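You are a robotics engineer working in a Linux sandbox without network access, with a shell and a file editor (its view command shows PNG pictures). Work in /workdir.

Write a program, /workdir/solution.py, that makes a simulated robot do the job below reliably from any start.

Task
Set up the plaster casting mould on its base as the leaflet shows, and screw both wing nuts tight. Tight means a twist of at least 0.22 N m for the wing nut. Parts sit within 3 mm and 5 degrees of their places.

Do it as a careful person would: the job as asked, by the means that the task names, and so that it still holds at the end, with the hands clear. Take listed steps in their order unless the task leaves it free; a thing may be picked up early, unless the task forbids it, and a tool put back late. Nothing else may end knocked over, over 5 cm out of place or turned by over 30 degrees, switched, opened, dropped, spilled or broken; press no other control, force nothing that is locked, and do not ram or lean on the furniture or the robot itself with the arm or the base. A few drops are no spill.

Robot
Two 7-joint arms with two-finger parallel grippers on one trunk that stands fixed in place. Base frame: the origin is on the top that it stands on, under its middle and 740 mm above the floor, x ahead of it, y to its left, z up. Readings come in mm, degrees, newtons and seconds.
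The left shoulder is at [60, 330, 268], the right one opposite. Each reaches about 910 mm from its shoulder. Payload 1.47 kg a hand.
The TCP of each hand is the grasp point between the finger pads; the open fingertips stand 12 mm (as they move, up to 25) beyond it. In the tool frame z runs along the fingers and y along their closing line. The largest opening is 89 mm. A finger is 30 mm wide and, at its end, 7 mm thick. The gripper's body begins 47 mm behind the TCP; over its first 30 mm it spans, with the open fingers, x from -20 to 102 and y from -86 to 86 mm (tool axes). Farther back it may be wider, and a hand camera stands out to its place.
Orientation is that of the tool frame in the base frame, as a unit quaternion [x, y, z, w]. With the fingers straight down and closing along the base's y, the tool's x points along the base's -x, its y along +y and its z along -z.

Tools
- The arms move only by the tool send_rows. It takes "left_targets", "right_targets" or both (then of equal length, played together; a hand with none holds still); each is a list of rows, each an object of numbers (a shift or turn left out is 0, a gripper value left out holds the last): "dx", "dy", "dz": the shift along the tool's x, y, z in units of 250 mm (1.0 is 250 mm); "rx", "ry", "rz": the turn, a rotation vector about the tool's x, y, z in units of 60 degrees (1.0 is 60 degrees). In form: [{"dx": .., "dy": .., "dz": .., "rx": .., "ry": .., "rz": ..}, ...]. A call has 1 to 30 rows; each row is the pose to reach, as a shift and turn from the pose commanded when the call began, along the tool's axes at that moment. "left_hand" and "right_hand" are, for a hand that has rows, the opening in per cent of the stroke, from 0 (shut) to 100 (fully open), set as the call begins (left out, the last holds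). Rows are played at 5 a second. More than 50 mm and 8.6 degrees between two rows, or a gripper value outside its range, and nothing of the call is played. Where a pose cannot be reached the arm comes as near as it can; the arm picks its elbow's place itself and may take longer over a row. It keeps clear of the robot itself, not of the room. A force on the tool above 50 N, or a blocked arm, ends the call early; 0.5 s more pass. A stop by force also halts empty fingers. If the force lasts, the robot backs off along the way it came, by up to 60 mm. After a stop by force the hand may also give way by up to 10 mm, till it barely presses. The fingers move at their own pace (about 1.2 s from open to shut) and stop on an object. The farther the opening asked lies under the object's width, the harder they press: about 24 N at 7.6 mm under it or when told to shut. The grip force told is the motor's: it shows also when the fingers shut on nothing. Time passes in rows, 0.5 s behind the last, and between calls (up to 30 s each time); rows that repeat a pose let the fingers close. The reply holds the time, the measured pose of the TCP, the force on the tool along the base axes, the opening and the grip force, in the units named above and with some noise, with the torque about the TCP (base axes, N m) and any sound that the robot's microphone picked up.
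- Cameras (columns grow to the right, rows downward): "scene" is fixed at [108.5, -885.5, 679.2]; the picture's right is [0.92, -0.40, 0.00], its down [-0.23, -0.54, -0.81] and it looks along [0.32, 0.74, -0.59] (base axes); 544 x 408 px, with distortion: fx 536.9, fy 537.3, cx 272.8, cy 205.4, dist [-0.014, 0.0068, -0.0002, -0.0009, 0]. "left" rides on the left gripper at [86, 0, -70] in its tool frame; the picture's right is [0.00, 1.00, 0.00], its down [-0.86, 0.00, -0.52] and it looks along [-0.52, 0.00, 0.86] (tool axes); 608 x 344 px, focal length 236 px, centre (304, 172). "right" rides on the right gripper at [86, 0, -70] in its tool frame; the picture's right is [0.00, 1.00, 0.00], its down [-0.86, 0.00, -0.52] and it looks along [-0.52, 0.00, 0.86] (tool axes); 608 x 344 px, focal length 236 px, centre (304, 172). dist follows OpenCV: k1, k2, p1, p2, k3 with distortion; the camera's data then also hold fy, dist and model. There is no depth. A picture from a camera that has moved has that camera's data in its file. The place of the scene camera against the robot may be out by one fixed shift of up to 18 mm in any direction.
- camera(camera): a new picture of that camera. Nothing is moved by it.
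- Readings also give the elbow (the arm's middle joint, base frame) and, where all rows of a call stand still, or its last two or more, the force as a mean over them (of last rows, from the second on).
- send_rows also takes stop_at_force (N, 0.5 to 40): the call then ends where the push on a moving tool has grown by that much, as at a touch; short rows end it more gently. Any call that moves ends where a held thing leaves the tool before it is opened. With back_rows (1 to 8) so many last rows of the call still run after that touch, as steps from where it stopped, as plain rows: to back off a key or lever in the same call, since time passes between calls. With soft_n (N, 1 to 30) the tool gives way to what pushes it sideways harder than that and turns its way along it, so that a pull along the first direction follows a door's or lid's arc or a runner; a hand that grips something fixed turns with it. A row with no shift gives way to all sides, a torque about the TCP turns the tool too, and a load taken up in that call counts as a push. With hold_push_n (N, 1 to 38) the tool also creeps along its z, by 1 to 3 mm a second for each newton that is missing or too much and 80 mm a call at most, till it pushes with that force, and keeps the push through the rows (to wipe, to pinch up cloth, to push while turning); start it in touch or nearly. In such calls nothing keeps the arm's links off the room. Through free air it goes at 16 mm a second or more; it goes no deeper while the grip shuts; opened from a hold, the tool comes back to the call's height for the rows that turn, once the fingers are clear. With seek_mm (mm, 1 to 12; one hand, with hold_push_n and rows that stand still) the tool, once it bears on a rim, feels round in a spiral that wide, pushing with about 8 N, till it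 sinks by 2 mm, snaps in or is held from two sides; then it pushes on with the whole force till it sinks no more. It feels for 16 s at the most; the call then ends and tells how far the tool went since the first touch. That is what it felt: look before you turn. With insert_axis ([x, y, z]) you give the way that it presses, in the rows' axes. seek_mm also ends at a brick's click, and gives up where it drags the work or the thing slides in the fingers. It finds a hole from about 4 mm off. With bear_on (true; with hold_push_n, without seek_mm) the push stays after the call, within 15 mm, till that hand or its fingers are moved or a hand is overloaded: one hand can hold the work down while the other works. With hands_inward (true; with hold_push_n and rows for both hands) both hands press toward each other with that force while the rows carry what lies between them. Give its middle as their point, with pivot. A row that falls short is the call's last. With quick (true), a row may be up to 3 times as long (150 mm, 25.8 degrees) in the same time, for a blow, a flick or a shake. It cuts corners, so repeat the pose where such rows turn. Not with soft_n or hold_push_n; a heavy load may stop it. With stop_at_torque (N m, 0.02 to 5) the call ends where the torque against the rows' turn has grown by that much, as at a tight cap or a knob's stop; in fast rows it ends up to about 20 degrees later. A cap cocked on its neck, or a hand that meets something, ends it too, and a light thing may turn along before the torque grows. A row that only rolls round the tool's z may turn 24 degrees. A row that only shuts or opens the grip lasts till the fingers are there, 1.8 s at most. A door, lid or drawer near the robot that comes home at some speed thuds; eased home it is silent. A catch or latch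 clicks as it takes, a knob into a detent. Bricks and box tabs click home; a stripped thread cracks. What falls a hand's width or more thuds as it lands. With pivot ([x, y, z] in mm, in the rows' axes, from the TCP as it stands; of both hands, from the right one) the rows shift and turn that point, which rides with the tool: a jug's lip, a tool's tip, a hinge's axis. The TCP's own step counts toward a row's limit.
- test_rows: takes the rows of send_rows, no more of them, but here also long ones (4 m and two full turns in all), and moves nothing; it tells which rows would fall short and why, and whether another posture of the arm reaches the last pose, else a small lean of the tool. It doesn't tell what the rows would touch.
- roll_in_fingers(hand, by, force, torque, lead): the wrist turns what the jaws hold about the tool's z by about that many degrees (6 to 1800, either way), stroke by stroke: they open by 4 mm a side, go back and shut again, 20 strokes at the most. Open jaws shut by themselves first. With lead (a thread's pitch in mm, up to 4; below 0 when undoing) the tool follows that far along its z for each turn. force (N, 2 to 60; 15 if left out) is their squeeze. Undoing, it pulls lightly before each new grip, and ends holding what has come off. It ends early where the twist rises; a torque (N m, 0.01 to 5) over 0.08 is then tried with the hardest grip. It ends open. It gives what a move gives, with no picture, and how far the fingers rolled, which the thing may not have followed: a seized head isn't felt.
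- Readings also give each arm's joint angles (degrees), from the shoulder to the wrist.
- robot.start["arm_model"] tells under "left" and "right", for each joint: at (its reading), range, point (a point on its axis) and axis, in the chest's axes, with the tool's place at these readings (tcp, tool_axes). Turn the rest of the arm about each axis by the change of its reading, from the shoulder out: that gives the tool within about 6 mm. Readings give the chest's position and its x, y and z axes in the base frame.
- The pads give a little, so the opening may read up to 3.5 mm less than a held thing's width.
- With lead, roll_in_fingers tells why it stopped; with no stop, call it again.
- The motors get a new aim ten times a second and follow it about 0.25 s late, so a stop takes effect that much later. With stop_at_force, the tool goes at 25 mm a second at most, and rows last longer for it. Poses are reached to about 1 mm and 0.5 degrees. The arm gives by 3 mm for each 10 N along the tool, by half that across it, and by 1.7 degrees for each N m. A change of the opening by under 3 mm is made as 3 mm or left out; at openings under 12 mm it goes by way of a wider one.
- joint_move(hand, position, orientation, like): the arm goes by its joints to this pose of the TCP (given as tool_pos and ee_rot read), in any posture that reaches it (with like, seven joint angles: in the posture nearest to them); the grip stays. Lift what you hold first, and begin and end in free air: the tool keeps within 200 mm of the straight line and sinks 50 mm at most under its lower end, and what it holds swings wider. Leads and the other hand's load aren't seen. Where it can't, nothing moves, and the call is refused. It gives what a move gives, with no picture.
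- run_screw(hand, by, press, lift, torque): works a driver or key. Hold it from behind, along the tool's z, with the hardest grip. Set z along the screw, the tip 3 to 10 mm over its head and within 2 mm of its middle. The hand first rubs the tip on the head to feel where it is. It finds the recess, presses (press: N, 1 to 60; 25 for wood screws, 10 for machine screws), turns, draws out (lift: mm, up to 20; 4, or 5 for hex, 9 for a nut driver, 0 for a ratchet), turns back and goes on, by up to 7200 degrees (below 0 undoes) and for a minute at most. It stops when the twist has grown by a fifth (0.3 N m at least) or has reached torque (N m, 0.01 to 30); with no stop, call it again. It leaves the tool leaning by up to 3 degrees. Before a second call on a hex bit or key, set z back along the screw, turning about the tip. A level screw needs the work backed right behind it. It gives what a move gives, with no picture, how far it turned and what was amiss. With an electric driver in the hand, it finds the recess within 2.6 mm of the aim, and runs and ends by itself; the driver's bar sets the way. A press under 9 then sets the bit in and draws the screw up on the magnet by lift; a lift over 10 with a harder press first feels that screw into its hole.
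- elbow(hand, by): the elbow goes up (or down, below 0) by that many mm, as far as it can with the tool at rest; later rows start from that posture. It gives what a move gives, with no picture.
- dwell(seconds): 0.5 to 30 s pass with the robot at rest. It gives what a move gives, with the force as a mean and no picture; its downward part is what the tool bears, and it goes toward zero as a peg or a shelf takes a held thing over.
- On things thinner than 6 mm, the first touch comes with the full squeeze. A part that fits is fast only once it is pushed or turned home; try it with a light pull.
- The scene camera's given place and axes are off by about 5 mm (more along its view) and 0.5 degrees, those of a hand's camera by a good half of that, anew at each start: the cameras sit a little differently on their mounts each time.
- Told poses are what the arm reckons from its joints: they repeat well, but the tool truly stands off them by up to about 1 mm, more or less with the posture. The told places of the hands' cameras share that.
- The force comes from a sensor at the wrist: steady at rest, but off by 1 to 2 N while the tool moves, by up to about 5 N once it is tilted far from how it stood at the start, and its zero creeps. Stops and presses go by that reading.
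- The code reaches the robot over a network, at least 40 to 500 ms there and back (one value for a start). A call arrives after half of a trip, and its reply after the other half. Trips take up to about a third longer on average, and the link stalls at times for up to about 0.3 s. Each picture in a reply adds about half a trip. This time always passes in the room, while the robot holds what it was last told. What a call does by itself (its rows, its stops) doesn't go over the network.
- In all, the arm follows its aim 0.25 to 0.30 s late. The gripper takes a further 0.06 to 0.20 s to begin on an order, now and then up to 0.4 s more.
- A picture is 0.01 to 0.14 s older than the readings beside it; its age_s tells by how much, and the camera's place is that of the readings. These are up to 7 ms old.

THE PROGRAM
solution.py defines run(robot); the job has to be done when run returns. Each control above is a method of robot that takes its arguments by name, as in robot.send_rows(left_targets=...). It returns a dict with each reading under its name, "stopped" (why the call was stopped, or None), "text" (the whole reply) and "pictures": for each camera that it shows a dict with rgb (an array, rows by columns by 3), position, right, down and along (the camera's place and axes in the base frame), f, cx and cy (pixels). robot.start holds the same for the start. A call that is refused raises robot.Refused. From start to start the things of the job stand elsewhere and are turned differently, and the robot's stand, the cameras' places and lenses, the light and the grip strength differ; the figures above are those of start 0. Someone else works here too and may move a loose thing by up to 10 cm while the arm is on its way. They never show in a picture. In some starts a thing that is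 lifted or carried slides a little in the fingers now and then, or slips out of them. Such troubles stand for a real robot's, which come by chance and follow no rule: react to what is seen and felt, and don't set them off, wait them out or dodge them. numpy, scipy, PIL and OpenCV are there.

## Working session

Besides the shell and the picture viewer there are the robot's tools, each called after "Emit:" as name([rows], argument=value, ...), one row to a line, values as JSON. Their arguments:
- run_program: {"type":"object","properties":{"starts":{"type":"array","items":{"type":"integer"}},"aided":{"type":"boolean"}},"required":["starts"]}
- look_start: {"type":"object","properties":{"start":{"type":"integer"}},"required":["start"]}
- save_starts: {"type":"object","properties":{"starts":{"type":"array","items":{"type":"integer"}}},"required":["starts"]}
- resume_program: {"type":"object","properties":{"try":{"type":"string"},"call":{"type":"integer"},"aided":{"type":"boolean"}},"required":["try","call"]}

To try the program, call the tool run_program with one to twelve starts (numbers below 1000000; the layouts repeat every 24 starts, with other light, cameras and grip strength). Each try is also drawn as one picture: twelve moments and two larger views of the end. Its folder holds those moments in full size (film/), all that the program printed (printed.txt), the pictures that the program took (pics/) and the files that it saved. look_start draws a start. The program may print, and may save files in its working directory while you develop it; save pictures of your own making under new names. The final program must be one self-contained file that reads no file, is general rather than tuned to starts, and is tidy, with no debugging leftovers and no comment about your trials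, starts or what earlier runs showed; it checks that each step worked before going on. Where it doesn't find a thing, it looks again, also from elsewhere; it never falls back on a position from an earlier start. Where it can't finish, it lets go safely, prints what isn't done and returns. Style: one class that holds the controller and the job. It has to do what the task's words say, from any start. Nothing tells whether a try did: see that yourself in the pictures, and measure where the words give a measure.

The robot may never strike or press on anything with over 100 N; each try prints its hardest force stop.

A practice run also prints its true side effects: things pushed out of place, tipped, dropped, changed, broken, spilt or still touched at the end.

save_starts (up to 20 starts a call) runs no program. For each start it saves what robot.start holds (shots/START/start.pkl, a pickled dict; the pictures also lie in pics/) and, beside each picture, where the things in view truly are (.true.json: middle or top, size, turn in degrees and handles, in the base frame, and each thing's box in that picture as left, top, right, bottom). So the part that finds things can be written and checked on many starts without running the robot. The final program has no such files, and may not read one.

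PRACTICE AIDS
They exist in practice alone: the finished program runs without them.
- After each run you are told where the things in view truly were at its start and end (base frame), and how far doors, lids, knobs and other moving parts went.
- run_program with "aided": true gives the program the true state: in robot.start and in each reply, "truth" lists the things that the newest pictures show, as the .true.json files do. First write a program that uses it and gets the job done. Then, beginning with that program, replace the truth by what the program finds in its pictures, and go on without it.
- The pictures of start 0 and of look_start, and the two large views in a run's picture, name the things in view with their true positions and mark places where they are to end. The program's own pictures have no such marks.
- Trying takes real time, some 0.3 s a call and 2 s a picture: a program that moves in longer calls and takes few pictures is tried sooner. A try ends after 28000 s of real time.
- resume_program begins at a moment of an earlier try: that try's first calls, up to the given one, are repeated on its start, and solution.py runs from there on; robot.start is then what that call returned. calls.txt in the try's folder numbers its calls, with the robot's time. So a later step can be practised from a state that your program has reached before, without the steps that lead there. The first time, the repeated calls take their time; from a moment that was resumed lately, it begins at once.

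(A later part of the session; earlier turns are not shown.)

```bash
cd /workdir && sed -n 1,330p src/job.py
```

```text
# ---------------------------------------------------------------- how each kind of part is gripped and where it goes

def grips_across(width, tips, offsets, tilts=(0, 20, -20, 35, -35), frame=np.eye(4), cost=0.0):
    """Grips from above that close along the frame's y, with the fingertips down to that height in it.

    A hand that leans far has its camera on the upper side."""
    return [Record(pose=frame @ shift(x, 0, tips + 16 * abs(np.sin(np.radians(tilt)))) @ turn(Y, tilt) @ turn(Z, flip)
                   @ DOWN @ shift(z=-fingertip(width)), width=width, cost=cost + abs(x) / 8 + abs(tilt) / 5,
                   name=(*frame[:3, 3].round(), width, x, tilt, flip))
            for x in offsets for tilt in tilts for flip in (0, 180) if tilt * (90 - flip) >= -30 * 90]


def odd_grips(kind, pose):
    """Grips for a part however it lies: across each of its holds that is not too steep, from above or aslant."""
    grips = []
    for spot, axis, width, depth in kind.holds:
        closing, frame = pose[:3, :3] @ axis, shift(*carry(pose, spot))
        if abs(closing[2]) < 0.75:
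            up = unit(Z - closing[2] * closing)
            frame[:3, :3] = np.c_[np.cross(closing, up), closing, up]
            grips += [grip for less in (0, 3.5) for tilt in (0, 15, -15, 30, -30, 45, -45) for grip in grips_across(
                width, less - min(depth, frame[2, 3] - 0.3), [-np.clip(tilt / 2, -12, 12)], [tilt], inverse(pose) @ frame, 2 * less)]
    return grips


def make_kind(name, shape, colour, sure, count=1, **more):
    """sure: the least match that counts as seeing it; holds: place, closing line, width and depth of its odd grips;
    entry: how far above its seat it can first touch; slack: how far above its seat it may be let go;
    wide: how far outward it keeps on the way down; peck: its search step; bored: whether it goes over a stud."""
    usual = dict(rests=[np.eye(4)], top_colour=colour, turns=(0, 180), slack=2.0, wide=0.0, peck=1.0, bored=False)
    return Record(name=name, shape=shape, colour=colour, sure=sure, count=count, **{**usual, **more})


def board(height, places):
    return dict(rests=[shift(z=RACK_FLOOR)], top_colour="varnish", holds=[
        ((side * x, 0, height / 2), *hold) for x in places for side in (1, -1) for hold in ((Z, height, 4), (Y, 9, -4))])


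NUT_LYING, NUT_LEANING = shift(z=8) @ turn(X, 90), shift(z=4) @ turn(X, 30)
SILICONE = dict(grips=grips_across(47, 2, [0, 25, -25]) + grips_across(47, 8, [0, 25, -25], cost=2.0), entry=7.0, slack=4.5,
                holds=[((x, 0, 9.5), *hold) for x in (0, 45, -45) for hold in ((Y, 47, 7), (Z, 18, -6))], peck=1.8)

FOOT = make_kind("base", BASE, "wood", 0.66)
PINK = make_kind("pink mould", MOULD, "pink", 0.72, **SILICONE)
BLUE = make_kind("blue mould", MOULD, "blue", 0.72, **SILICONE)
LONG = make_kind("long board", LONG_BOARD, "brown", 0.6, 3, grips=grips_across(9, 29, [0, 25, -25, 45, -45], (0, 20, -20)),
                 entry=24.0, wide=2.5, **board(49, (15, 48, 80)))
END = make_kind("end board", END_BOARD, "brown", 0.6, 2, grips=grips_across(9, 24, [0, 29, -29], (0, 20, -20)),
                entry=44.0, wide=1.0, peck=1.3, **board(44, (20, 42, 68)))
BLOCK = make_kind("clamp", CLAMP, "yellow", 0.6, 2, grips=grips_across(24, 34, [6]), entry=70.0, turns=(0,), peck=2.5, bored=True,
                  holds=[((6, 0, 44), Y, 24, 10), ((0, 0, 12), Y, 24, 10), ((16, 0, 49), X, 60, 10), ((0, 0, 12), X, 28, 10)])
WING_NUT = make_kind("wing nut", NUT, "steel", 0.66, 2, grips=grips_across(16, 2, [0], [0]), entry=10.0, slack=4.0, peck=2.5,
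                     turns=range(0, 360, 30), rests=[NUT_LYING, np.eye(4)], bored=True, holds=[((0, 0, 16), X, 36, 8), ((0, 0, 8), Z, 16, 8)])
KINDS = (PINK, BLUE, LONG, END, BLOCK, WING_NUT)

THREAD_TOP, PITCH, TIGHT, SWEEP, PAST_WINGS, WING_LAG = 78.0, 1.0, 0.35, 200, 46, 21
PECKS = sorted(grid(range(2, -3, -1), range(-2, 3)), key=lambda step: length(step * (1, 1.1)))[:13]
WORK_AREA = ((-20, -680), (620, 400))
TRAVEL_HEIGHT = 210.0
PARKING = {"left": shift(300, 400, 330) @ turn(Z, 180) @ DOWN, "right": shift(285, -720, 330) @ turn(Z, 120) @ DOWN}
SURVEY = {"left": ((440, 140, 180), (200, 170, 90), (280, -80, 220)),
          "right": ((240, -200, 150), (440, -250, 180), (330, -440, 110))}
MOST_SETBACKS = 20


def raised(pose, height=TRAVEL_HEIGHT):
    return shift(z=height - pose[2, 3]) @ pose


def around(pose, reach):
    return np.clip([pose[:2, 3] - reach, pose[:2, 3] + reach], *WORK_AREA)


def apart(shape, one, other):
    """How far the shape's corners move between the two poses."""
    return length(carry(one, shape.corners) - carry(other, shape.corners)).max()


def variants(kind, pose):
    return [pose @ turn(Z, degrees) for degrees in kind.turns]


def nearest_variant(kind, pose, other):
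    return min([pose @ turn(Z, yaw) for yaw in kind.turns if yaw % 180 == 0], key=partial(apart, kind.shape, other))


def off_bench(tool, gap):
    return carry(tool, hand_shape(gap).corners)[:, 2].min() > -2 and tool[2, 2] < 0.2


def grip_holds(grip, gap):
    return abs(gap - grip.width) < 4.5


def rows_for(hand, steps):
    return {hand + "_targets": [dict(zip(("dx", "dy", "dz", "rx", "ry", "rz"), (step / np.repeat([250, 60], 3)).tolist()))
                                for step in steps]}


def other_than(hand):
    return HANDS[hand == "left"]


class MouldSetter:
    """A setback in any step raises RuntimeError; the work then goes on from what the cameras show."""

    def __init__(self, robot):
        self.robot = robot
        self.reading = robot.start
        self.arms = {hand: make_arm(robot.start, hand) for hand in HANDS}
        self.body = {hand: [(POLE, np.eye(4))] + [(OWN_COLUMN if side == hand else OTHER_ARM, shift(*arm.points[0, :2]))
                                                  for side, arm in self.arms.items()] for hand in HANDS}
        self.aim = {hand: self.tool(hand) for hand in HANDS}
        self.camera = {hand: inverse(self.tool(hand)) @ told_pose(robot.start["pictures"][hand]) for hand in HANDS}
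        self.misfit = {hand: np.eye(4) for hand in HANDS}
        self.bench = {}
        self.parked = set()
        self.base = Record(kind=FOOT, pose=None, seat=None, lost=None)
        self.parts = [Record(kind=kind, pose=None, seat=None, lost=None) for kind in KINDS for _ in range(kind.count)]
        self.steps = []
        self.fixtures = []
        self.overview = []
        self.load = None
        self.tried = Counter()

    # ------------------------------------------------------------ moving

    def tool(self, hand):
        pose = shift(*self.reading[hand + "_tool_pos"])
        pose[:3, :3] = Rotation.from_quat(self.reading[hand + "_ee_rot"]).as_matrix()
        return pose

    def gap(self, hand):
        return self.reading[hand + "_finger_gap"]

    def play(self, hand, steps, gap=None, **options):
        """Plays nudges from the present aim as rows; tells whether the hand got to the last."""
        steps = np.array(steps, float)
        if gap is not None:
            options[hand + "_hand"] = float(np.clip(100 * gap / FULL_GAP, 0, 100))
        start = self.aim[hand]
        self.reading = self.robot.send_rows(**rows_for(hand, steps), **options)
        self.parked.discard(hand)
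        way = steps[-1:]
        if self.reading["stopped"]:
            way = np.linspace(np.vstack([0 * steps[0], steps[:-1]]), steps, 100).reshape(-1, 6)
        got = inverse(start) @ self.tool(hand)
        twists = Rotation.from_rotvec(way[:, 3:], degrees=True).inv() * Rotation.from_matrix(got[:3, :3])
        misses = np.hypot(length(way[:, :3] - got[:3, 3]), 2 * np.degrees(twists.magnitude()))
        followed = misses.min() < 4 and "hold_push_n" not in options
        self.aim[hand] = start @ nudge(way[misses.argmin()]) if followed else self.tool(hand)
        self.check_load()
        return not self.reading["stopped"] and misses.min() < 4

    def move(self, hand, goal, pace=30.0, **options):
        """Goes straight to the goal, by pace mm a row."""
        way = step_of(inverse(self.aim[hand]) @ goal)
        count = int(np.clip(np.ceil(max(length(way[:3]) / pace, length(way[3:]) / 8)), 1, 30))
        return self.play(hand, np.linspace(way / count, way, count), **options)

    def feel(self, hand, goal, pace=30.0, force=6.0):
        """Goes to the goal or to the first touch; tells how far above the goal the hand ends."""
        self.move(hand, goal, pace, stop_at_force=force)
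        return self.tool(hand)[2, 3] - goal[2, 3]

    def approach(self, hand, goal):
        if self.feel(hand, goal) > 3 or length(self.tool(hand)[:3, 3] - goal[:3, 3]) > 4:
            raise RuntimeError("something is in the hand's way")

    def set_gap(self, hand, gap):
        if abs(self.gap(hand) - gap) > 1.5:
            self.play(hand, [np.zeros(6)], gap=gap)

    def rise(self, hand):
        if self.aim[hand][2, 3] < TRAVEL_HEIGHT - 10:
            self.move(hand, raised(self.aim[hand]))

    def reaches(self, hand, goal, anyhow=False):
        """Whether the arm can go straight to the goal or, with anyhow, reach it in some posture."""
        text = self.robot.test_rows(**rows_for(hand, [step_of(inverse(self.aim[hand]) @ goal)]))["text"]
        return "fall short" not in text or anyhow and "another posture" in text

    def swing(self, hand, goal, angles, halve=True):
        """Goes by the joints to the goal, through the free air above all things; in two halves if need be."""
        self.rise(hand)
        try:
            self.reading = self.robot.joint_move(
                hand=hand, position=goal[:3, 3].tolist(), like=angles.tolist(),
                orientation=Rotation.from_matrix(goal[:3, :3]).as_quat().tolist())
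        except self.robot.Refused:
            middle = (angles + self.reading[hand + "_joint angles"]) / 2
            halfway = raised(chain(self.arms[hand], middle[None])[2][0], TRAVEL_HEIGHT + 50)
            return (halve and self.reaches(hand, goal, True) and self.swing(hand, halfway, middle, False)
                    and self.swing(hand, goal, angles, False))
        self.parked.discard(hand)
        self.aim[hand] = self.tool(hand) if self.reading["stopped"] else goal
        self.check_load()
        return not self.reading["stopped"]

    def park(self, hand):
        if hand not in self.parked and self.swing(hand, PARKING[hand], postures(self.arms[hand], PARKING[hand][None])[0][0]):
            self.parked.add(hand)

    def travel(self, hand, goal, angles):
        self.park(other_than(hand))
        arrived = self.swing(hand, goal, angles)
        self.tried[hand] += 0.3 * (not arrived)
        return arrived

    # ------------------------------------------------------------ looking

    def picture(self, hand):
        picture = self.robot.camera(camera=hand)["pictures"][hand]
        if hand not in self.bench:
            self.bench[hand] = bench_colour([picture, self.robot.start["pictures"][hand]])
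        view = make_view(picture, self.bench[hand], self.camera[hand], self.misfit[hand], self.gap(hand))
        view.hand = hand
        return view

    def look_at(self, hand, point, yaw, distance, lean=20.0, changes=(0, 20, -20, 40, -40, 70, -70, 110, -110, 180)):
        """A picture of the point, taken with the hand turned as nearly to the yaw as the arm allows."""
        sight = carry(self.camera[hand] @ turn(X, 8), distance * Z)
        tools = np.array([shift(*point) @ turn(Z, yaw + change) @ DOWN @ turn(Y, lean) @ shift(*-sight) for change in changes])
        angles, strain = postures(self.arms[hand], tools)
        for best in np.argsort(strain + np.abs(changes) / 10):
            room = min(clearance(hand_shape(FULL_GAP), tools[best], self.fixtures, 60) - 50,
                       clearance(hand_shape(FULL_GAP), tools[best], self.body[hand]))
            if np.isfinite(strain[best]) and room > 0 and self.travel(hand, tools[best], angles[best]):
                self.set_gap(hand, FULL_GAP)
                return [self.picture(hand)]
        return []

    def look_around(self, point, turned=0):
        """Pictures of the point from above and from as many sides as can be reached; a base nearby is located anew."""
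        hand, point = HANDS[int(point[1] < 0)], (*point[:2], 20)
        views = self.look_at(hand, point, 180 + turned, 300)
        for yaw in range(turned + 60, turned + 420, 72):
            views += self.look_at(hand, point, yaw, 300, -10, (0, 15, -15, 30, -30))
        if views and self.near_base(point):
            self.update(self.base, locate_resting(views, FOOT, self.base.pose, self.obstacles(self.base)))
        return views

    def near_base(self, point):
        return self.base.pose is not None and length(point[:2] - self.base.pose[:2, 3]) < 200

    def survey(self, turned=0):
        return [view for hand in HANDS for x, y, yaw in SURVEY[hand] for view in self.look_at(hand, (x, y, 0), yaw + turned, 400)]

    def obstacles(self, without=None):
        """The shapes and poses of all that is known to stand on the bench."""
        things = [thing for thing in [self.base, *self.parts] if thing.pose is not None]
        found = [(thing.kind.shape, thing.pose) for thing in things if thing is not without]
        return found + [(STUDS, thing.pose) for thing in things if thing is self.base] + self.fixtures

    def find(self, part, views, area, fallen=False):
        """The pose in the area that the views bear out best for the part, where nothing else stands, and how well they do."""
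        kind, others = part.kind, [*self.obstacles(part), (POLE, np.eye(4))]
        solid = [other for other in others if part is not self.base and not (kind.bored and other[0] is STUDS)]
        rests = kind.rests if part.pose is None else [part.pose]
        guesses = [pose for rest in rests for pose in propose(views, kind, rest, area, 2 + 3 * kind.count)]
        guesses = [pose for pose in guesses if clearance(kind.shape, pose, solid, 0, "core") > -1.5]
        guesses = sorted(guesses, key=lambda pose: -judge(views, kind, [pose], others)[0])[:3]
        poses = [locate_resting(views, kind, pose, others) for pose in [part.pose, *guesses] if pose is not None]
        if fallen:
            alike = [(other.kind.shape, other.pose) for other in self.parts
                     if other.kind.colour == kind.colour and other.pose is not None]
            seats = [pose for _, other, seat in self.undone() if other is kind for pose in variants(kind, self.base.pose @ seat)]
            seats = sorted(seats, key=lambda pose: -judge(views, kind, [pose], others, 3)[0])[:2]
            poses += [locate_fallen(views, kind, pose, others) for pose in seats + hunt(views, kind, area, others, alike)]
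            poses = [pose for pose in poses if clearance(kind.shape, pose, solid, 0, "core") > -1.5]
        scores = np.array([judge(views, kind, [pose], others)[0] for pose in poses])
        self.note("find", part, poses, scores)
        if part.pose is not None:
            scores[0] = max(scores[0] + 0.06, min(scores[0] + 0.22, kind.sure + 0.01))
        return (poses[scores.argmax()], scores.max()) if poses else (None, 0.0)

    def update(self, part, pose):
        part.pose, part.lost = pose, None
        for other in self.parts:
            if other.seat is not None:
                other.pose = self.base.pose @ other.seat

    def lose(self, part, pose=None):
        part.pose, part.seat, part.lost = None, None, part.pose if pose is None else pose

    def follow(self, part, views):
        """Finds the part again in the newest view; where it is not to be seen there, it is lost."""
        kind, before, others = part.kind, part.pose, self.obstacles(part)
        found, score = self.find(part, views[-1:], around(before, 150))
        if score < kind.sure:
            self.lose(part)
            raise RuntimeError(f"the {kind.name} is not where it was")
        found = nearest_variant(kind, found, before)
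        kept = refine(views, kind, before, level_frame(kind, before), leeway(kind, before), others)[0]
        better = judge(views[-1:], kind, [found], others)[0] - judge(views[-1:], kind, [kept], others)[0]
        self.update(part, found if better > (0.04 if apart(kind.shape, found, before) < 20 else 0.17) else kept)
        self.note("follow", part, better)

    def search(self, part):
        """Looks for a lost part from all sides, where it was last or else where a survey suggests; gives the last views."""
        fallen, turned, guess = part is not self.base, 25 * self.tried["searches"], part.lost
        self.tried["searches"] += 1
        for surveyed in (False, True):
            if surveyed:
                guess = self.find(part, self.survey(turned), WORK_AREA, fallen)[0]
            views = [] if guess is None else self.look_around(guess[:3, 3], turned)
            pose, score = self.find(part, views, around(guess, 170), fallen) if views else (None, 0.0)
            if score > part.kind.sure - min(turned / 1200, 0.08):
                self.update(part, pose if fallen or part.lost is None else nearest_variant(part.kind, pose, part.lost))
                return views
        raise RuntimeError(f"the {part.kind.name} is not to be seen")

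    def inspect(self, views):
        """Counts as lost each board and clamp that the views don't show in its seat; tells whether all are there."""
        seated = [part for part in self.parts if part.seat is not None and part.kind in (LONG, END, BLOCK) and views]
        play = nudge(grid(span(2, 1), span(2, 1), [0], [0], [0], [0]))
        scores = [judge(views, part.kind, [part.pose, *part.pose @ play], self.obstacles(part)).max() for part in seated]
        self.note("inspect", seated, scores)
        for part, score in zip(seated, scores):
            if score < 0.5:
                self.lose(part)
        return all(part.seat is not None for part in seated)

    def adjust(self, hand, views, misfit, base=None):
        self.misfit[hand] = calibrate(views, misfit, (4, 3, 2, 2, 1.5, 1.5, 1.5), base)
        for view in views:
            view.pose = view.told @ self.misfit[hand]
```

```bash
cd /workdir && sed -n 331,620p src/job.py
```

```text
    def take_stock(self):
        """Finds all things, and learns from the fingers and the base how each hand's camera truly sits."""
        self.overview = self.survey()
        views = {hand: [view for view in self.overview if view.hand == hand] for hand in HANDS}
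        for hand in HANDS:
            self.adjust(hand, views[hand], rough_misfit(views[hand]))
        self.fixtures = [(LEAFLET, pose) for pose in find_leaflets(self.overview)]
        self.spot(self.base)
        if self.base.pose is None:
            self.search(self.base)
        for hand in HANDS[::-1]:
            for yaw in (90, 180, 270):
                views[hand] += self.look_at(hand, carry(self.base.pose, 10 * Z), heading(self.base.pose) + yaw, 250, 10)
            self.adjust(hand, views[hand], self.misfit[hand], self.base)
        for part in self.parts:
            self.spot(part)
        self.fixtures += [(RACK, raised(part.pose, 0)) for part in self.parts
                          if part.kind in (LONG, END) and part.pose is not None]

    def spot(self, part):
        part.pose = None
        pose, score = self.find(part, self.overview, WORK_AREA)
        part.pose = pose if score > part.kind.sure else None

    # ------------------------------------------------------------ planning

    def ease(self, hand, tools, gaps, without, sweep=0):
        """For each tool pose: the posture above it, the best of its gaps, and a cost that is infinite if it is out."""
        tools = np.array(tools)
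        stages = [tools @ turn(Z, degrees) for degrees in range(sweep, -1, -40)]
        angles, costs = postures(self.arms[hand], *stages, np.array([raised(tool) for tool in tools]))
        others, best_gaps = self.obstacles(without), [choice[-1] for choice in gaps]
        wrists = chain(self.arms[hand], angles)[0][:, 4] + np.outer(tools[:, 2, 3] - TRAVEL_HEIGHT, Z)
        for number in np.flatnonzero(np.isfinite(costs)):
            room = min(clearance(FOREARM, shift(*wrists[number]), others),
                       *(clearance(hand_shape(gaps[number][-1]), stage[number], self.body[hand]) for stage in stages))
            costs[number] += 3 - room / 10 if room > 0 else np.inf
            tightness = []
            for rank, gap in enumerate(gaps[number]):
                room = clearance(hand_shape(gap), tools[number], others + self.body[hand], 12)
                tightness.append(rank + 24 / (room + 2) if room > 0.5 and off_bench(tools[number], gap) else np.inf)
                if room >= 8:
                    break
            best_gaps[number] = gaps[number][np.argmin(tightness)]
            costs[number] += min(tightness)
        return angles, best_gaps, costs

    def takes(self, part, sources, grips):
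        """All ways to take the part up from one of the source poses, the easiest first."""
        found = []
        for hand in HANDS:
            ways = [Record(part=part, hand=hand, grip=grip, source=number) for number, source in enumerate(sources)
                    for grip in grips if off_bench(source @ grip.pose, grip.width + 7)]
            eased = self.ease(hand, [sources[way.source] @ way.grip.pose for way in ways],
                              [[way.grip.width + more for more in (22, 13, 7)] for way in ways], part) if ways else ()
            for way, way.angles, way.gap, cost in zip(ways, *eased):
                way.cost = cost + way.grip.cost + (hand in self.parked) + 3 * self.tried[hand, way.grip.name] + 2 * self.tried[hand]
            found += ways
        return sorted((way for way in found if np.isfinite(way.cost)), key=lambda way: way.cost)

    def put_costs(self, part, hand, grip, goals, sweep=0):
        tools = [shift(z=part.kind.slack) @ goal @ grip.pose for goal in goals]
        return self.ease(hand, tools, [[grip.width + 4]] * len(goals), part, sweep)[2]

    def ways(self, part, sources, goals, grips, sweep=0, margin=0.0):
        """The ways to carry the part from a source pose to a goal pose that are within the margin of the easiest."""
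        grips = [grip for grip in grips if off_bench(shift(z=part.kind.slack) @ goals[0] @ grip.pose, grip.width + 4)]
        found, put_costs = [], {}
        for way in self.takes(part, sources, grips):
            if found and way.cost + 2 > found[0].cost + margin:
                break
            key = way.hand, id(way.grip)
            if key not in put_costs:
                put_costs[key] = self.put_costs(part, way.hand, way.grip, goals, sweep).min()
            if np.isfinite(put_costs[key]):
                way.cost += put_costs[key]
                found = sorted([*found, way], key=lambda way: way.cost)
        return [way for way in found if way.cost <= found[0].cost + margin]

    def free_spots(self, part, count=8):
        """Upright poses for the part on the bare bench, clear of all things and within reach of both hands if possible."""
        shape, corner, size = part.kind.shape, np.array([60, -500]), np.array([240, 440])
        bare = np.uint8(plan_map(self.overview, "bench", 0, corner, size) > 0.45)
        room = cv2.distanceTransform(np.pad(cv2.medianBlur(bare, 5), 1), cv2.DIST_L2, 5)[1:-1, 1:-1] * MAP_CELL
        places = grid(*map(np.arange, room.shape))[:, ::-1] * MAP_CELL + corner
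        merit = np.where(room.ravel() > 25, np.minimum(room.ravel(), shape.radius + 40) - length(places - (330, 0)) / 12, -np.inf)
        spots = []
        while len(spots) < 8 * count and np.isfinite(merit.max()):
            place = places[merit.argmax()]
            merit[length(places - place) < 45] = -np.inf
            for yaw in range(0, 360, 45):
                spot = shift(*place) @ turn(Z, yaw)
                cells = (carry(spot, shape.points)[None, :, :2] - corner) / MAP_CELL
                if sample(room, cells).min() > 10 and clearance(shape, spot, self.obstacles(part)) > 15:
                    spots.append(spot)
        return spots

    def meetings(self, way, lays):
        """The ways for the other hand to take the part over in mid-air and lay it upright, the easiest first."""
        part, giver, taker = way.part, way.hand, other_than(way.hand)
        grips = [grip for grip in part.kind.grips
                 if clearance(hand_shape(grip.width + 22), grip.pose, [(hand_shape(way.grip.width + 16), way.grip.pose)]) > 12]
        side, found = Y if giver == "left" else -Y, []
        for grip in sorted(grips, key=lambda grip: grip.cost)[:6]:
            poses = [shift(*lays[0][:2, 3], TRAVEL_HEIGHT + 20) @ nudge(np.r_[0, 0, 0, vector]) @ shift(*-part.kind.shape.middle)
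                     for vector in Rotation.random(400, 0).as_rotvec(degrees=True)]
            poses = [pose for pose in poses if min(-(pose @ way.grip.pose)[:3, 2] @ side, (pose @ grip.pose)[:3, 2] @ side) > 0.3]
            if poses:
                gives = self.ease(giver, [pose @ way.grip.pose for pose in poses], [[way.grip.width]] * len(poses), part)
                takes = self.ease(taker, [pose @ grip.pose for pose in poses], [[grip.width + 22]] * len(poses), part)
                backs = postures(self.arms[taker], np.array([pose @ grip.pose @ shift(z=-130) for pose in poses]))
                puts = self.put_costs(part, taker, grip, lays)
                costs = gives[2] + takes[2] + backs[1] + grip.cost + puts.min()
                found += [Record(pose=pose, grip=grip, giving=giving, taking=taking, lay=lays[puts.argmin()], cost=cost)
                          for pose, giving, taking, cost in zip(poses, gives[0], backs[0], costs) if np.isfinite(cost)]
        return sorted(found, key=lambda meeting: meeting.cost)

    # ------------------------------------------------------------ taking and putting

    def reach_for(self, way):
        """Shuts the fingers on the part that way, unless it turns out to be elsewhere; tells whether it did."""
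        hand, part, grip = way.hand, way.part, way.grip

        def target(height=None):
            tool = unrolled(part.kind, part.pose) @ grip.pose
            back = Z - tool[2, 1] * tool[:3, 1]
            return tool if height is None else shift(*back * (height - tool[2, 3]) / back[2]) @ tool

        self.tried[hand, grip.name] += 0.3
        if not (self.travel(hand, raised(target()), way.angles) and self.reaches(hand, target())):
            self.tried[hand, grip.name] += 2
            return False
        self.set_gap(hand, way.gap)
        views, planned = [], target()
        for height in (TRAVEL_HEIGHT, max(carry(part.pose, part.kind.shape.corners)[:, 2].max() + 45, planned[2, 3] + 20)):
            if views:
                self.approach(hand, target(height))
            views.append(self.picture(hand))
            self.follow(part, views)
            if apart(FINGER_ENDS, target(), planned) > 15:
                return False
        self.tried[hand, grip.name] += 1
        self.approach(hand, target(self.aim[hand][2, 3]))
        if self.feel(hand, target(), 3.0, 5.0) < 2.0:
            self.set_gap(hand, 0)
            if grip_holds(grip, self.gap(hand)):
                return True
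            self.set_gap(hand, way.gap)
        self.lose(part)
        raise RuntimeError(f"the grip on the {part.kind.name} failed")

    def take(self, way):
        if self.reach_for(way):
            source = unrolled(way.part.kind, way.part.pose)
            slid = (inverse(self.tool(way.hand)) @ source @ way.grip.pose)[:3, 3] * (1, 0, 1)
            self.load = Record(hand=way.hand, part=way.part, grip=way.grip, source=source,
                               held=shift(*slid) @ inverse(way.grip.pose))
            self.rise(way.hand)
        return self.load is not None

    def check_load(self):
        load = self.load
        if load and self.gap(load.hand) < load.grip.width - 5:
            self.load = None
            self.lose(load.part, self.tool(load.hand) @ load.held)
            raise RuntimeError(f"the {load.part.kind.name} slipped out of the fingers")

    def look_at_load(self):
        """Takes a picture and finds in it how the load now sits between the fingers."""
        load = self.load
        view = self.picture(load.hand)
        load.part.pose = locate_held(view, load.part.kind, view.tool @ load.held, load.grip.width)
        self.note("held", load, view)
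        view.slid = apart(FINGER_ENDS, view.tool, load.part.pose @ inverse(load.held)) > 6
        load.held = inverse(view.tool) @ load.part.pose
        view.blockers.append((load.part.kind.shape, load.part.pose))
        return view

    def carry_to(self, goals, sweep=0):
        """Brings the load over the goal that is easiest to reach; tells which that is."""
        load = self.load
        tools = [shift(z=load.part.kind.slack) @ goal @ inverse(load.held) for goal in goals]
        angles, _, costs = self.ease(load.hand, tools, [[load.grip.width + 4]] * len(goals), load.part, sweep)
        for best in np.argsort(costs)[:np.isfinite(costs).sum()]:
            if self.travel(load.hand, raised(tools[best]), angles[best]) and self.reaches(load.hand, tools[best]):
                return best
        raise RuntimeError(f"the {load.part.kind.name} can't be brought to its place")

    def let_go(self):
        """Opens the fingers as far as there is room for them, up to a little more than is needed."""
        load, self.load = self.load, None
        roomy = clearance(hand_shape(load.grip.width + 14), self.tool(load.hand), self.obstacles(load.part)) > 1
        self.set_gap(load.hand, load.grip.width + (14 if roomy else 5))

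    def lay(self, pose, tool):
        """Lowers the hand toward the tool pose till the load rests, in about that pose, and lets go of it."""
        load = self.load
        self.feel(load.hand, shift(z=-4) @ tool, 1.5, 3.0)
        self.let_go()
        load.part.pose = pose
        self.rise(load.hand)

    def set_down(self, goals):
        """Puts the load down in one of the goal poses; chooses anew if it slides in the fingers."""
        load = self.load
        for _ in range(4):
            goal = goals[self.carry_to(goals)]
            for height in (60, 25):
                if self.look_at_load().slid:
                    break
                self.approach(load.hand, shift(z=height) @ goal @ inverse(load.held))
            else:
                return self.lay(goal, goal @ inverse(load.held))
        raise RuntimeError(f"the {load.part.kind.name} keeps sliding in the fingers")

    def put_back(self):
        """Takes the load back the way it came, however it now sits in the fingers."""
        hand, tool = self.load.hand, self.load.source @ self.load.grip.pose
        self.travel(hand, raised(tool), postures(self.arms[hand], tool[None], raised(tool)[None])[0][0])
        tool = raised(self.aim[hand], tool[2, 3])
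        self.feel(hand, shift(z=25) @ tool)
        self.lay(self.load.source, tool)

    def hand_over(self, meetings):
        """Passes the load to the other hand."""
        load, giver, taker = self.load, self.load.hand, other_than(self.load.hand)
        for meeting in meetings[:5]:
            grip = meeting.grip
            if not self.travel(giver, meeting.pose @ inverse(load.held), meeting.giving):
                continue
            self.set_gap(taker, grip.width + 22)
            if not self.swing(taker, meeting.pose @ grip.pose @ shift(z=-130), meeting.taking):
                continue
            self.look_at_load()
            for back in (35, 0):
                self.approach(taker, load.part.pose @ grip.pose @ shift(z=-back))
            self.set_gap(taker, 0)
            if grip_holds(grip, self.gap(taker)):
                self.load = Record(hand=taker, part=load.part, grip=grip, source=meeting.lay, held=inverse(grip.pose))
                self.withdraw(giver, load.grip.width + 16)
                return
            self.withdraw(taker, grip.width + 22)
        raise RuntimeError(f"the {load.part.kind.name} can't be passed to the other hand")

    def withdraw(self, hand, gap):
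        self.set_gap(hand, gap)
        self.move(hand, self.aim[hand] @ shift(z=-130))
        self.park(hand)

    def relay(self, part, goals=(), sweep=0):
        """Lays the part upright on a free spot, where a grip is to be had that brings it to its goals.

        A lying nut is let go leaning, so that it tips onto its hub; other parts are turned over between the hands."""
        kind, source, spots = part.kind, unrolled(part.kind, part.pose), self.free_spots(part)
        self.tried[id(part)] += 1
        later = [(other.kind.shape, other.pose) for other in self.parts
                 if other.seat is not None and KINDS.index(other.kind) > KINDS.index(kind)]
        if clearance(kind.shape, shift(z=12) @ source, later) < -2:
            raise RuntimeError(f"the {kind.name} is out of its place, and other parts hold it down")
        if goals and spots:
            onward = self.ways(part, spots, goals, [grip for grip in kind.grips if grip.cost < 4], sweep, 6)
            spots = [spots[number] for number in sorted({way.source for way in onward})] or spots
        if not spots:
            raise RuntimeError(f"there is no room for the {kind.name}")
        grips = odd_grips(kind, source) + (kind.grips if source[2, 2] > 0.7 else [])
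        rests = ((NUT_LEANING, 0), (NUT_LYING, 14)) if lying_nut(kind, source) else ((np.eye(4), 0),)
        plans = [(way.cost + detour, way, rest) for rest, detour in rests
                 for way in self.ways(part, [source], [spot @ rest for spot in spots], grips)[:1]]
        if plans:
            _, way, rest = min(plans, key=lambda plan: plan[0])
            if self.take(way):
                self.set_down([spot @ rest for spot in spots])
                if rest is NUT_LEANING:
                    part.pose = part.pose @ inverse(rest) @ shift(y=6)
            return
        for way in self.takes(part, [source], grips)[:12] if kind is not WING_NUT else ():
            meetings = self.meetings(way, spots)
            if meetings:
                if self.take(way):
                    self.hand_over(meetings)
                    self.set_down(spots)
                return
        self.lose(part)
        raise RuntimeError(f"no grip on the {kind.name} is within reach")

    def fetch(self, kind, seat, sweep=0):
        """Takes up a loose part of that kind, with a grip that can bring it to the seat."""
        loose = [part for part in self.parts if part.kind is kind and part.seat is None]
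        if all(part.pose is None for part in loose):
            self.search(loose[0])
```

```bash
cd /workdir && sed -n 621,900p src/job.py; cat src/dev.py src/main.py
```

```text
        loose = [part for part in loose if part.pose is not None]
        for _ in range(10):
            goals = variants(kind, self.base.pose @ seat)
            ways = [way for part in loose if part.pose[2, 2] > 0.7 for way in self.ways(part, [part.pose], goals, kind.grips, sweep)]
            if not ways:
                self.relay(min(loose, key=lambda part: self.tried[id(part)]), goals, sweep)
            elif self.take(min(ways, key=lambda way: way.cost)):
                return
        raise RuntimeError(f"no grip brings the {kind.name} to its place")

    def press_home(self, above, wide):
        """Lowers the load to above(0), keeping wide at first; tells how far above its seat it ends."""
        hand, kind = self.load.hand, self.load.part.kind

        def short():
            return self.tool(hand)[2, 3] - above(0)[2, 3]

        if not wide or self.feel(hand, above(8, wide), 2.0, 5.0) < 2:
            if wide:
                self.move(hand, above(8))
            self.feel(hand, above(-1.5), 2.0, 5.0)
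        self.note("peck", self.load, short())
        down = (-self.aim[hand][2, :3]).tolist()
        for seeking in ({}, {"seek_mm": 4.0}):
            if kind.bored and short() > kind.entry - 5:
                self.play(hand, [np.zeros(6)] * 4, hold_push_n=5.0, insert_axis=down, **seeking)
                self.note("seek", self.load, short())
        if kind.slack < short() < kind.entry - (5 if kind.bored else 8):
            self.feel(hand, shift(z=-short() - 4) @ self.aim[hand], 2.0, 12.0)
            self.note("firm", self.load, short())
        if kind.slack < short() < min(kind.entry - 8, 10):
            circle = [[1.3 * np.cos(angle), 1.3 * np.sin(angle), 0, 0, 0, 0] for angle in np.arange(12) * np.pi / 4]
            self.play(hand, circle + [np.zeros(6)] * 2, hold_push_n=5.0, insert_axis=down)
            self.note("wiggle", self.load, short())
        return short()

    def insert(self, seat, sweep=0):
        """Lowers the load into its seat on the base, feeling around where it doesn't go in at once; tells its seat."""
        load, kind = self.load, self.load.part.kind
        outward = turn(Z, np.degrees(np.arctan2(seat[1, 3], seat[0, 3])) if seat[:2, 3].any() else 90)
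        wide = kind.wide * seat[:2, 3].any()

        def above(height, out=0.0, peck=(0, 0)):
            offset = carry(outward, (kind.peck * peck[0] + out, kind.peck * peck[1], height))
            return self.base.pose @ shift(*offset) @ seat @ inverse(load.held)

        def watch():
            views[1:] = [self.look_at_load()]
            before = self.base.pose
            self.follow(self.base, views)
            return apart(BASE, self.base.pose, before) < 12 and not views[-1].slid

        for _ in range(4):
            seat, views = variants(kind, seat)[self.carry_to(variants(kind, self.base.pose @ seat), sweep)], []
            if not watch():
                continue
            self.approach(load.hand, above(max(kind.entry + 12, 32)))
            for peck in PECKS[:5 if kind.bored else None]:
                if not watch():
                    break
                self.approach(load.hand, above(kind.entry + 3, wide, peck))
                short = self.press_home(partial(above, peck=peck), wide)
                if short <= kind.slack:
                    if kind.shape is MOULD:
                        self.move(load.hand, shift(*1.5 * (self.base.pose @ outward)[:3, 0]) @ self.aim[load.hand])
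                    return seat
                self.move(load.hand, shift(z=kind.entry + 8 - short) @ self.aim[load.hand])
                views.clear()
            else:
                break
        raise RuntimeError(f"the {kind.name} doesn't go into its place")

    def stand_back(self, hand):
        """Draws the hand up from the base and sees where that now is; gives the views."""
        self.move(hand, shift(z=55) @ self.aim[hand])
        views = [self.picture(hand)]
        self.follow(self.base, views)
        return views

    def confirm(self, hand, part, seat):
        """Makes sure that the part just let go is in its seat."""
        part.pose = self.base.pose @ seat
        kind, views = part.kind, self.stand_back(hand)
        wanted, free = self.base.pose @ seat, 0.1 if kind.bored else 1.0
        ranges = span(6, 1) * free, span(3, 1) * free, np.arange(0, 9, 2), [0], [0], [0]
        pose, sharp = locate(views, kind, wanted, level_frame(kind, wanted), ranges, (3 * free, 3 * free, 2, 0.5, 1, 1),
                             self.obstacles(part))
        self.note("confirm", part, inverse(wanted) @ pose, sharp)
        off = carry(pose, kind.shape.corners) - carry(wanted, kind.shape.corners)
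        if sharp < 0.2 or length(off * (0.7, 0.7, 1)).max() > 3.5:
            self.lose(part, wanted)
            raise RuntimeError(f"the {kind.name} doesn't seem to sit in its place")
        part.seat, part.pose = seat, wanted

    def place(self, kind, seat):
        self.fetch(kind, seat)
        load = self.load
        seat = self.insert(seat)
        self.let_go()
        self.confirm(load.hand, load.part, seat)

    # ------------------------------------------------------------ the wing nuts

    def twist(self, hand):
        """The torque that the hand feels about the upright, as a mean of several readings."""
        readings = []
        for seconds in (1.0, 0.5, 0.5, 0.5):
            self.reading = self.robot.dwell(seconds=seconds)
            readings.append(self.reading[hand + "_wrist_torque"][2])
        self.note("twist", hand, np.array(readings))
        return np.mean(readings)

    def roll(self, hand, degrees, pace=22.5, sink=0.0, **options):
        count = int(np.ceil(abs(degrees) / pace))
        return self.play(hand, np.linspace(0, [0, 0, sink, 0, 0, degrees], count + 1)[1:], **options)

    def roll_back(self, hand, goal):
        """Opens the fingers past the wings and goes half a turn back, to the goal."""
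        self.set_gap(hand, PAST_WINGS)
        way = step_of(inverse(self.aim[hand]) @ goal)
        way[3:] = 0, 0, wrap(heading(self.aim[hand]) - heading(goal) + 180) - 180
        self.play(hand, np.linspace(0, way, 10)[1:])
        if length((self.aim[hand] - self.tool(hand))[:3, 3]) > 1:
            self.aim[hand] = self.tool(hand)
        self.move(hand, goal)

    def run_down(self, hand, start):
        """Turns the nut on in strokes of half a turn, and by small steps once it resists; tells whether it got tight."""
        strokes, wary, idle = 0, 0, self.reading[hand + "_wrist_torque"][2]
        for _ in range(90):
            turned = wrap(heading(start) - heading(self.tool(hand)) - 90) + 90
            if turned > 175:
                strokes, turned = strokes + 1, turned - 180
                self.roll_back(hand, shift(z=max(4 - strokes * PITCH / 2, 0)) @ start @ turn(Z, turned))
                idle = self.reading[hand + "_wrist_torque"][2]
                self.set_gap(hand, 0)
            if not 12 < self.gap(hand) < 24 or strokes > 30:
                break
            if wary:
                twist = self.twist(hand) - idle
                if twist > TIGHT:
                    return True
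                wary -= twist < 0.1
                self.roll(hand, np.clip((TIGHT - twist) * 40, 3, 8), 4)
            elif strokes in (0, 1, 16, 17):
                wary = 7 * (not self.roll(hand, 180 - turned, 12, hold_push_n=4.0, stop_at_torque=0.12))
            else:
                wary = 7 * (not self.roll(hand, 180 - turned, sink=PITCH / 2, stop_at_torque=0.12))
            self.note("stroke", hand)
        return False

    def regrip(self, nut):
        """Grips a nut that is on its stud already, with room to turn it; tells with which hand."""
        for way in self.takes(nut, [nut.pose], WING_NUT.grips):
            angles, _, costs = self.ease(way.hand, [nut.pose @ way.grip.pose], [[way.gap]], nut, SWEEP)
            way.angles = angles[0]
            if np.isfinite(costs[0]) and self.reach_for(way):
                return way.hand
        raise RuntimeError("the wing nut on the stud is out of reach")

    def screw(self, kind, seat):
        nut = self.loose_at(kind, seat)
        if nut:
            hand = self.regrip(nut)
        else:
            self.fetch(kind, seat, SWEEP)
            hand, nut = self.load.hand, self.load.part
            self.insert(seat, SWEEP)
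            nut.pose, self.load = self.tool(hand) @ self.load.held, None
            self.update(self.base, shift(*(nut.pose - self.base.pose @ seat)[:2, 3]) @ self.base.pose)
        stud = shift(*nut.pose[:2, 3], CLAMP_TOP)
        start = stud @ shift(z=1) @ turn(Z, heading(self.aim[hand]) + 180) @ kind.grips[0].pose
        if length(self.aim[hand][:2, 2]) > 0.04:
            self.set_gap(hand, 26)
            self.move(hand, shift(z=4.5) @ start)
            self.set_gap(hand, 0)
        tight = self.run_down(hand, start)
        self.set_gap(hand, PAST_WINGS)
        if not tight:
            self.lose(nut, stud)
            raise RuntimeError("the wing nut doesn't get tight")
        nut.seat = raised(seat, CLAMP_TOP) @ turn(Z, heading(self.tool(hand)) + WING_LAG - heading(self.base.pose))
        self.stand_back(hand)

    # ------------------------------------------------------------ the job

    def read_leaflet(self):
        """The leaflet's steps: what goes where on the base."""
        near = -np.sign(self.base.pose[0, 1])
        ends = [turn(Z, yaw) for yaw in (0, 180)]
        return [(self.place, BLUE, shift(0, -29 * near, BASE_TOP)), (self.place, PINK, shift(0, 29 * near, BASE_TOP)),
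                *[(self.place, LONG, shift(0, y, GROOVE_FLOOR)) for y in (0, GROOVE_Y, -GROOVE_Y)],
                *[(self.place, END, end @ shift(-NOTCH_X, 0, BASE_TOP) @ turn(Z, 90)) for end in ends],
                *[(self.place, BLOCK, end @ shift(-STUD_X, 0, BASE_TOP)) for end in ends],
                *[(self.screw, WING_NUT, end @ shift(-STUD_X, 0, THREAD_TOP)) for end in ends]]

    def undone(self):
        return [(action, kind, seat) for action, kind, seat in self.steps if not any(
            part.kind is kind and part.seat is not None and length((part.seat - seat)[:2, 3]) < 5 for part in self.parts)]

    def loose_at(self, kind, seat):
        """The part of that kind, if any, that has got to the seat without being counted as set there."""
        wanted = self.base.pose @ seat
        for part in self.parts:
            if part.kind is kind and part.seat is None and part.pose is not None:
                if kind is WING_NUT and part.pose[2, 2] > 0.9 and length((part.pose - wanted)[:3, 3] * (1, 1, 0.3)) < 4:
                    return part
                if apart(kind.shape, nearest_variant(kind, part.pose, wanted), wanted) < 3:
                    return part
        return None

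    def tidy_up(self):
        """Empties the hands, finds what is lost and takes off the base what has no place where it lies."""
        for hand in HANDS:
            self.rise(hand)
        if self.load:
            self.put_back()
        for part in [self.base, *self.parts]:
            if part.lost is not None:
                views = self.search(part)
                if self.near_base(part.pose[:3, 3]) and not self.inspect(views):
                    raise RuntimeError("a part has been knocked out of its place")
        kept = []
        for _, kind, seat in self.undone():
            part = self.loose_at(kind, seat)
            kept.append(part)
            if part and kind is not WING_NUT:
                part.seat = nearest_variant(kind, seat, inverse(self.base.pose) @ part.pose)
        for part in self.parts:
            if part.seat is None and part.pose is not None and not any(part is other for other in kept):
                while clearance(WORK_SPACE, self.base.pose, [(part.kind.shape, part.pose)]) < 0 and self.tried[id(part)] < 8:
                    self.relay(part)

    def work_on(self):
        """Does the steps that are left, in their order, and looks the whole over."""
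        if not self.steps:
            self.take_stock()
            self.steps = self.read_leaflet()
        self.tidy_up()
        for action, kind, seat in self.undone():
            action(kind, seat)
            self.tried.clear()
        if not self.inspect(self.look_around(self.base.pose[:3, 3])):
            raise RuntimeError("a part is out of its place")

    def leave(self):
        """Puts back what a hand still holds, and takes both hands clear."""
        with suppress(RuntimeError):
            if self.load:
                self.put_back()
        for hand in HANDS:
            self.park(hand)

    def do_job(self):
        for _ in range(MOST_SETBACKS):
            try:
                self.work_on()
                break
            except (RuntimeError, self.robot.Refused) as setback:
                print("Setback:", setback)
        self.leave()
        missing = [kind.name for _, kind, _ in self.undone()] if self.steps else ["all parts"]
        print("Not set or not tight: " + ", ".join(missing) if missing else "The mould is set up and both wing nuts are tight.")

    def note(self, *what):
        pass


def run(robot):
    MouldSetter(robot).do_job()


# ================= development hooks
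import pickle as _pk, time as _time, sys as _sys
np.set_printoptions(precision=2, suppress=True, linewidth=200)
class Tap:
    """records every call and reply"""
    def __init__(s, robot):
        s.r = robot; s.start = robot.start; s.Refused = robot.Refused; s.f = open('log.pkl', 'wb'); s.n = 0; s.truth = robot.start.get('truth')
        s.dump(('start', {}, robot.start))
    def dump(s, rec):
        name, kw, rep = rec
        if isinstance(rep, dict) and rep.get('pictures'):
            rep = dict(rep, pictures={c: dict(p, rgb=cv2.imencode('.png', p['rgb'])[1]) for c, p in rep['pictures'].items()})
        _pk.dump((name, kw, rep), s.f); s.f.flush()
    def __getattr__(s, name):
        def call(**kw):
            try: rep = getattr(s.r, name)(**kw)
            except s.Refused as e:
                print('   REFUSED', name, e); s.dump((name, kw, str(e))); raise
            s.n += 1
            s.dump((name, kw, rep))
            if name == 'camera': s.truth = rep.get('truth')
            odd = [l for l in rep['text'].split('\n') if not l.startswith(('left_', 'right_', 'chest', 't:', 'left joints', 'right joints'))
                   and 'stops so far' not in l and 'changed by as much' not in l and 'grew by the amount' not in l] if name not in ('camera','test_rows') else []
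            if odd: print('   #%d t=%s' % (s.n, rep.get('t')), name, [o[:230] for o in odd])
            return rep
        return call
def _ps(T): return np.r_[T[:3,3],heading(T)].round(1)
def _tilt(T): return np.degrees(np.arccos(np.clip(T[2,2],-1,1)))
class Dev(MouldSetter):
    drops=0; fuse=None; faults=()
    def note(s, what, *a):
        n='#%d'%s.robot.n
        if what=='find':
            part,poses,scores=a
            o=np.argsort(scores)[::-1][:3]
            s.lastfind='%s %s'%(part.kind.name,np.array(scores)[o])
            who=_sys._getframe(2).f_code.co_name
            if who!='follow' or not len(o) or max(scores)<part.kind.sure:
                print(n,'find' if who=='spot' else 'FIND',part.kind.name,'; '.join('%s tilt%.0f %.2f'%(_ps(poses[i]),_tilt(poses[i]),scores[i]) for i in o[:1]),np.array(scores)[o[1:]])
        elif what=='held':
            load,view=a
            print(n,'held',step_of(inverse(view.tool)@load.part.pose@inverse(load.held)).round(1))
        elif what=='follow': print(n,'   follow',_ps(a[0].pose),'%.2f'%a[1],s.lastfind)
        elif what in('peck','firm','wiggle','seek'): print(n,what,'short %.1f'%a[1],s.reading[a[0].hand+'_wrist_force'])
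        elif what=='confirm': print(n,'CONFIRM',a[0].kind.name,step_of(a[1]).round(1),'q%.2f'%a[2],'t',s.reading['t'])
        elif what=='twist': print(n,'twist',a[1])
        elif what=='inspect': print(n,'INSPECT',np.array(a[1]))
        else: print(n,what,_ps(s.tool(a[0])),s.reading[a[0]+'_wrist_force'],s.reading[a[0]+'_wrist_torque'],s.gap(a[0]))
    def take(s,way):
        print('TAKE',way.part.kind.name,way.hand,'grip',step_of(way.grip.pose@DOWN).round(),'gap',way.gap,'cost %.1f'%way.cost,'#%d'%s.robot.n)
        s.fuse=None
        got=MouldSetter.take(s,way)
        if got and s.drops<DROPS and s.rng.random()<DROP_P: s.fuse=s.rng.integers(0,5)
        return got
    def check_load(s):
        if s.load and s.fuse is not None:
            s.fuse-=1
            if s.fuse<0:
                s.fuse=None; s.drops+=1; h=s.load.hand
                print('#%d'%s.robot.n,'INJECTED DROP',s.load.part.kind.name,_ps(s.tool(h)))
                for gap in (s.load.grip.width+6,0): s.reading=s.robot.send_rows(**{h+'_targets':[dict(dx=0)],h+'_hand':float(100*gap/FULL_GAP)})
        MouldSetter.check_load(s)
    def save(s):
        names={id(v):k for k,v in globals().items() if k.isupper() and isinstance(v,Record)}
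        L=s.load and {**vars(s.load),'part':[i for i,p in enumerate(s.parts) if p is s.load.part][0]}
        _pk.dump((s.robot.n,dict(parts=[(p.pose,p.seat,p.lost) for p in [s.base,*s.parts]],misfit=s.misfit,bench=s.bench,camera=s.camera,aim=s.aim,
            parked=s.parked,load=L,fixtures=[(names[id(a)],b) for a,b in s.fixtures])),open('states.pk','ab'))
    def tidy_up(s):
        s.save(); MouldSetter.tidy_up(s)
    def fetch(s,*a):
        s.save(); MouldSetter.fetch(s,*a)
    def inspect(s,v):
        s.save(); return MouldSetter.inspect(s,v)
    def fault(s,name,p):
        hit=name not in s.faults and s.rng.random()<p*FAULT_P
        if hit: s.faults+=(name,); print('#%d'%s.robot.n,'INJECTED',name)
        return hit
    def roll_back(s,hand,goal):
        MouldSetter.roll_back(s,hand,goal)
        if s.fault('loose',0.08): s.lose([p for p in s.parts if p.kind is WING_NUT and p.seat is None and p.pose is not None and p.pose[2,3]>60][0]); raise RuntimeError('injected loose')
    def press_home(s,*a):
        if s.fault('insert',0.15): raise RuntimeError('injected insert')
        return MouldSetter.press_home(s,*a)
    def confirm(s,hand,part,seat):
        if s.fault('confirm',0.15): s.lose(part,s.base.pose@seat); raise RuntimeError('injected confirm')
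        return MouldSetter.confirm(s,hand,part,seat)
    def read_leaflet(s): return MouldSetter.read_leaflet(s)[:UPTO]
    def lose(s,part,pose=None):
        MouldSetter.lose(s,part,pose); print('#%d'%s.robot.n,'LOSE',part.kind.name,None if part.lost is None else _ps(part.lost))
    def hand_over(s,m):
        print('#%d'%s.robot.n,'HANDOVER',len(m),'cost %.1f'%m[0].cost); return MouldSetter.hand_over(s,m)
def run(robot):
    t0=_time.time()
    if STATE:
        d=_pk.load(open('/workdir/data/state_%s.pk'%STATE,'rb'))
        robot.start={**d['start'],**robot.start,'pictures':d['start']['pictures']}
    job = Dev(Tap(robot)); job.rng=np.random.default_rng(int(robot.start['pictures']['scene']['rgb'].sum())%100000+SEED)
    if STATE:
        d=_pk.load(open('/workdir/data/state_%s.pk'%STATE,'rb'))
        for p,(p.pose,p.seat,p.lost) in zip([job.base,*job.parts],d['parts']): pass
        job.misfit,job.bench,job.camera,job.aim,job.parked=(d[k] for k in('misfit','bench','camera','aim','parked'))
        job.fixtures=[(globals()[a],b) for a,b in d['fixtures']]; job.overview=[Record(maps={},**v) for v in d['overview']]
        job.load=d['load'] and Record(**{**d['load'],'part':job.parts[d['load']['part']]}); job.steps=job.read_leaflet()[:UPTO]
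    out=_sys.stdout; _sys.stdout=open('log.txt','w',buffering=1)
    try: job.do_job()
    except Exception:
        import traceback; traceback.print_exc(file=_sys.stdout); print('CRASH',file=out)
    _sys.stdout=out
    L=open('log.txt').read()
    print('END t',job.reading['t'],'real',round(_time.time()-t0),'cpu',round(_time.process_time()),'setbacks',L.count('Setback'),'drops',job.drops,L.strip().split('\n')[-1][:80])
```

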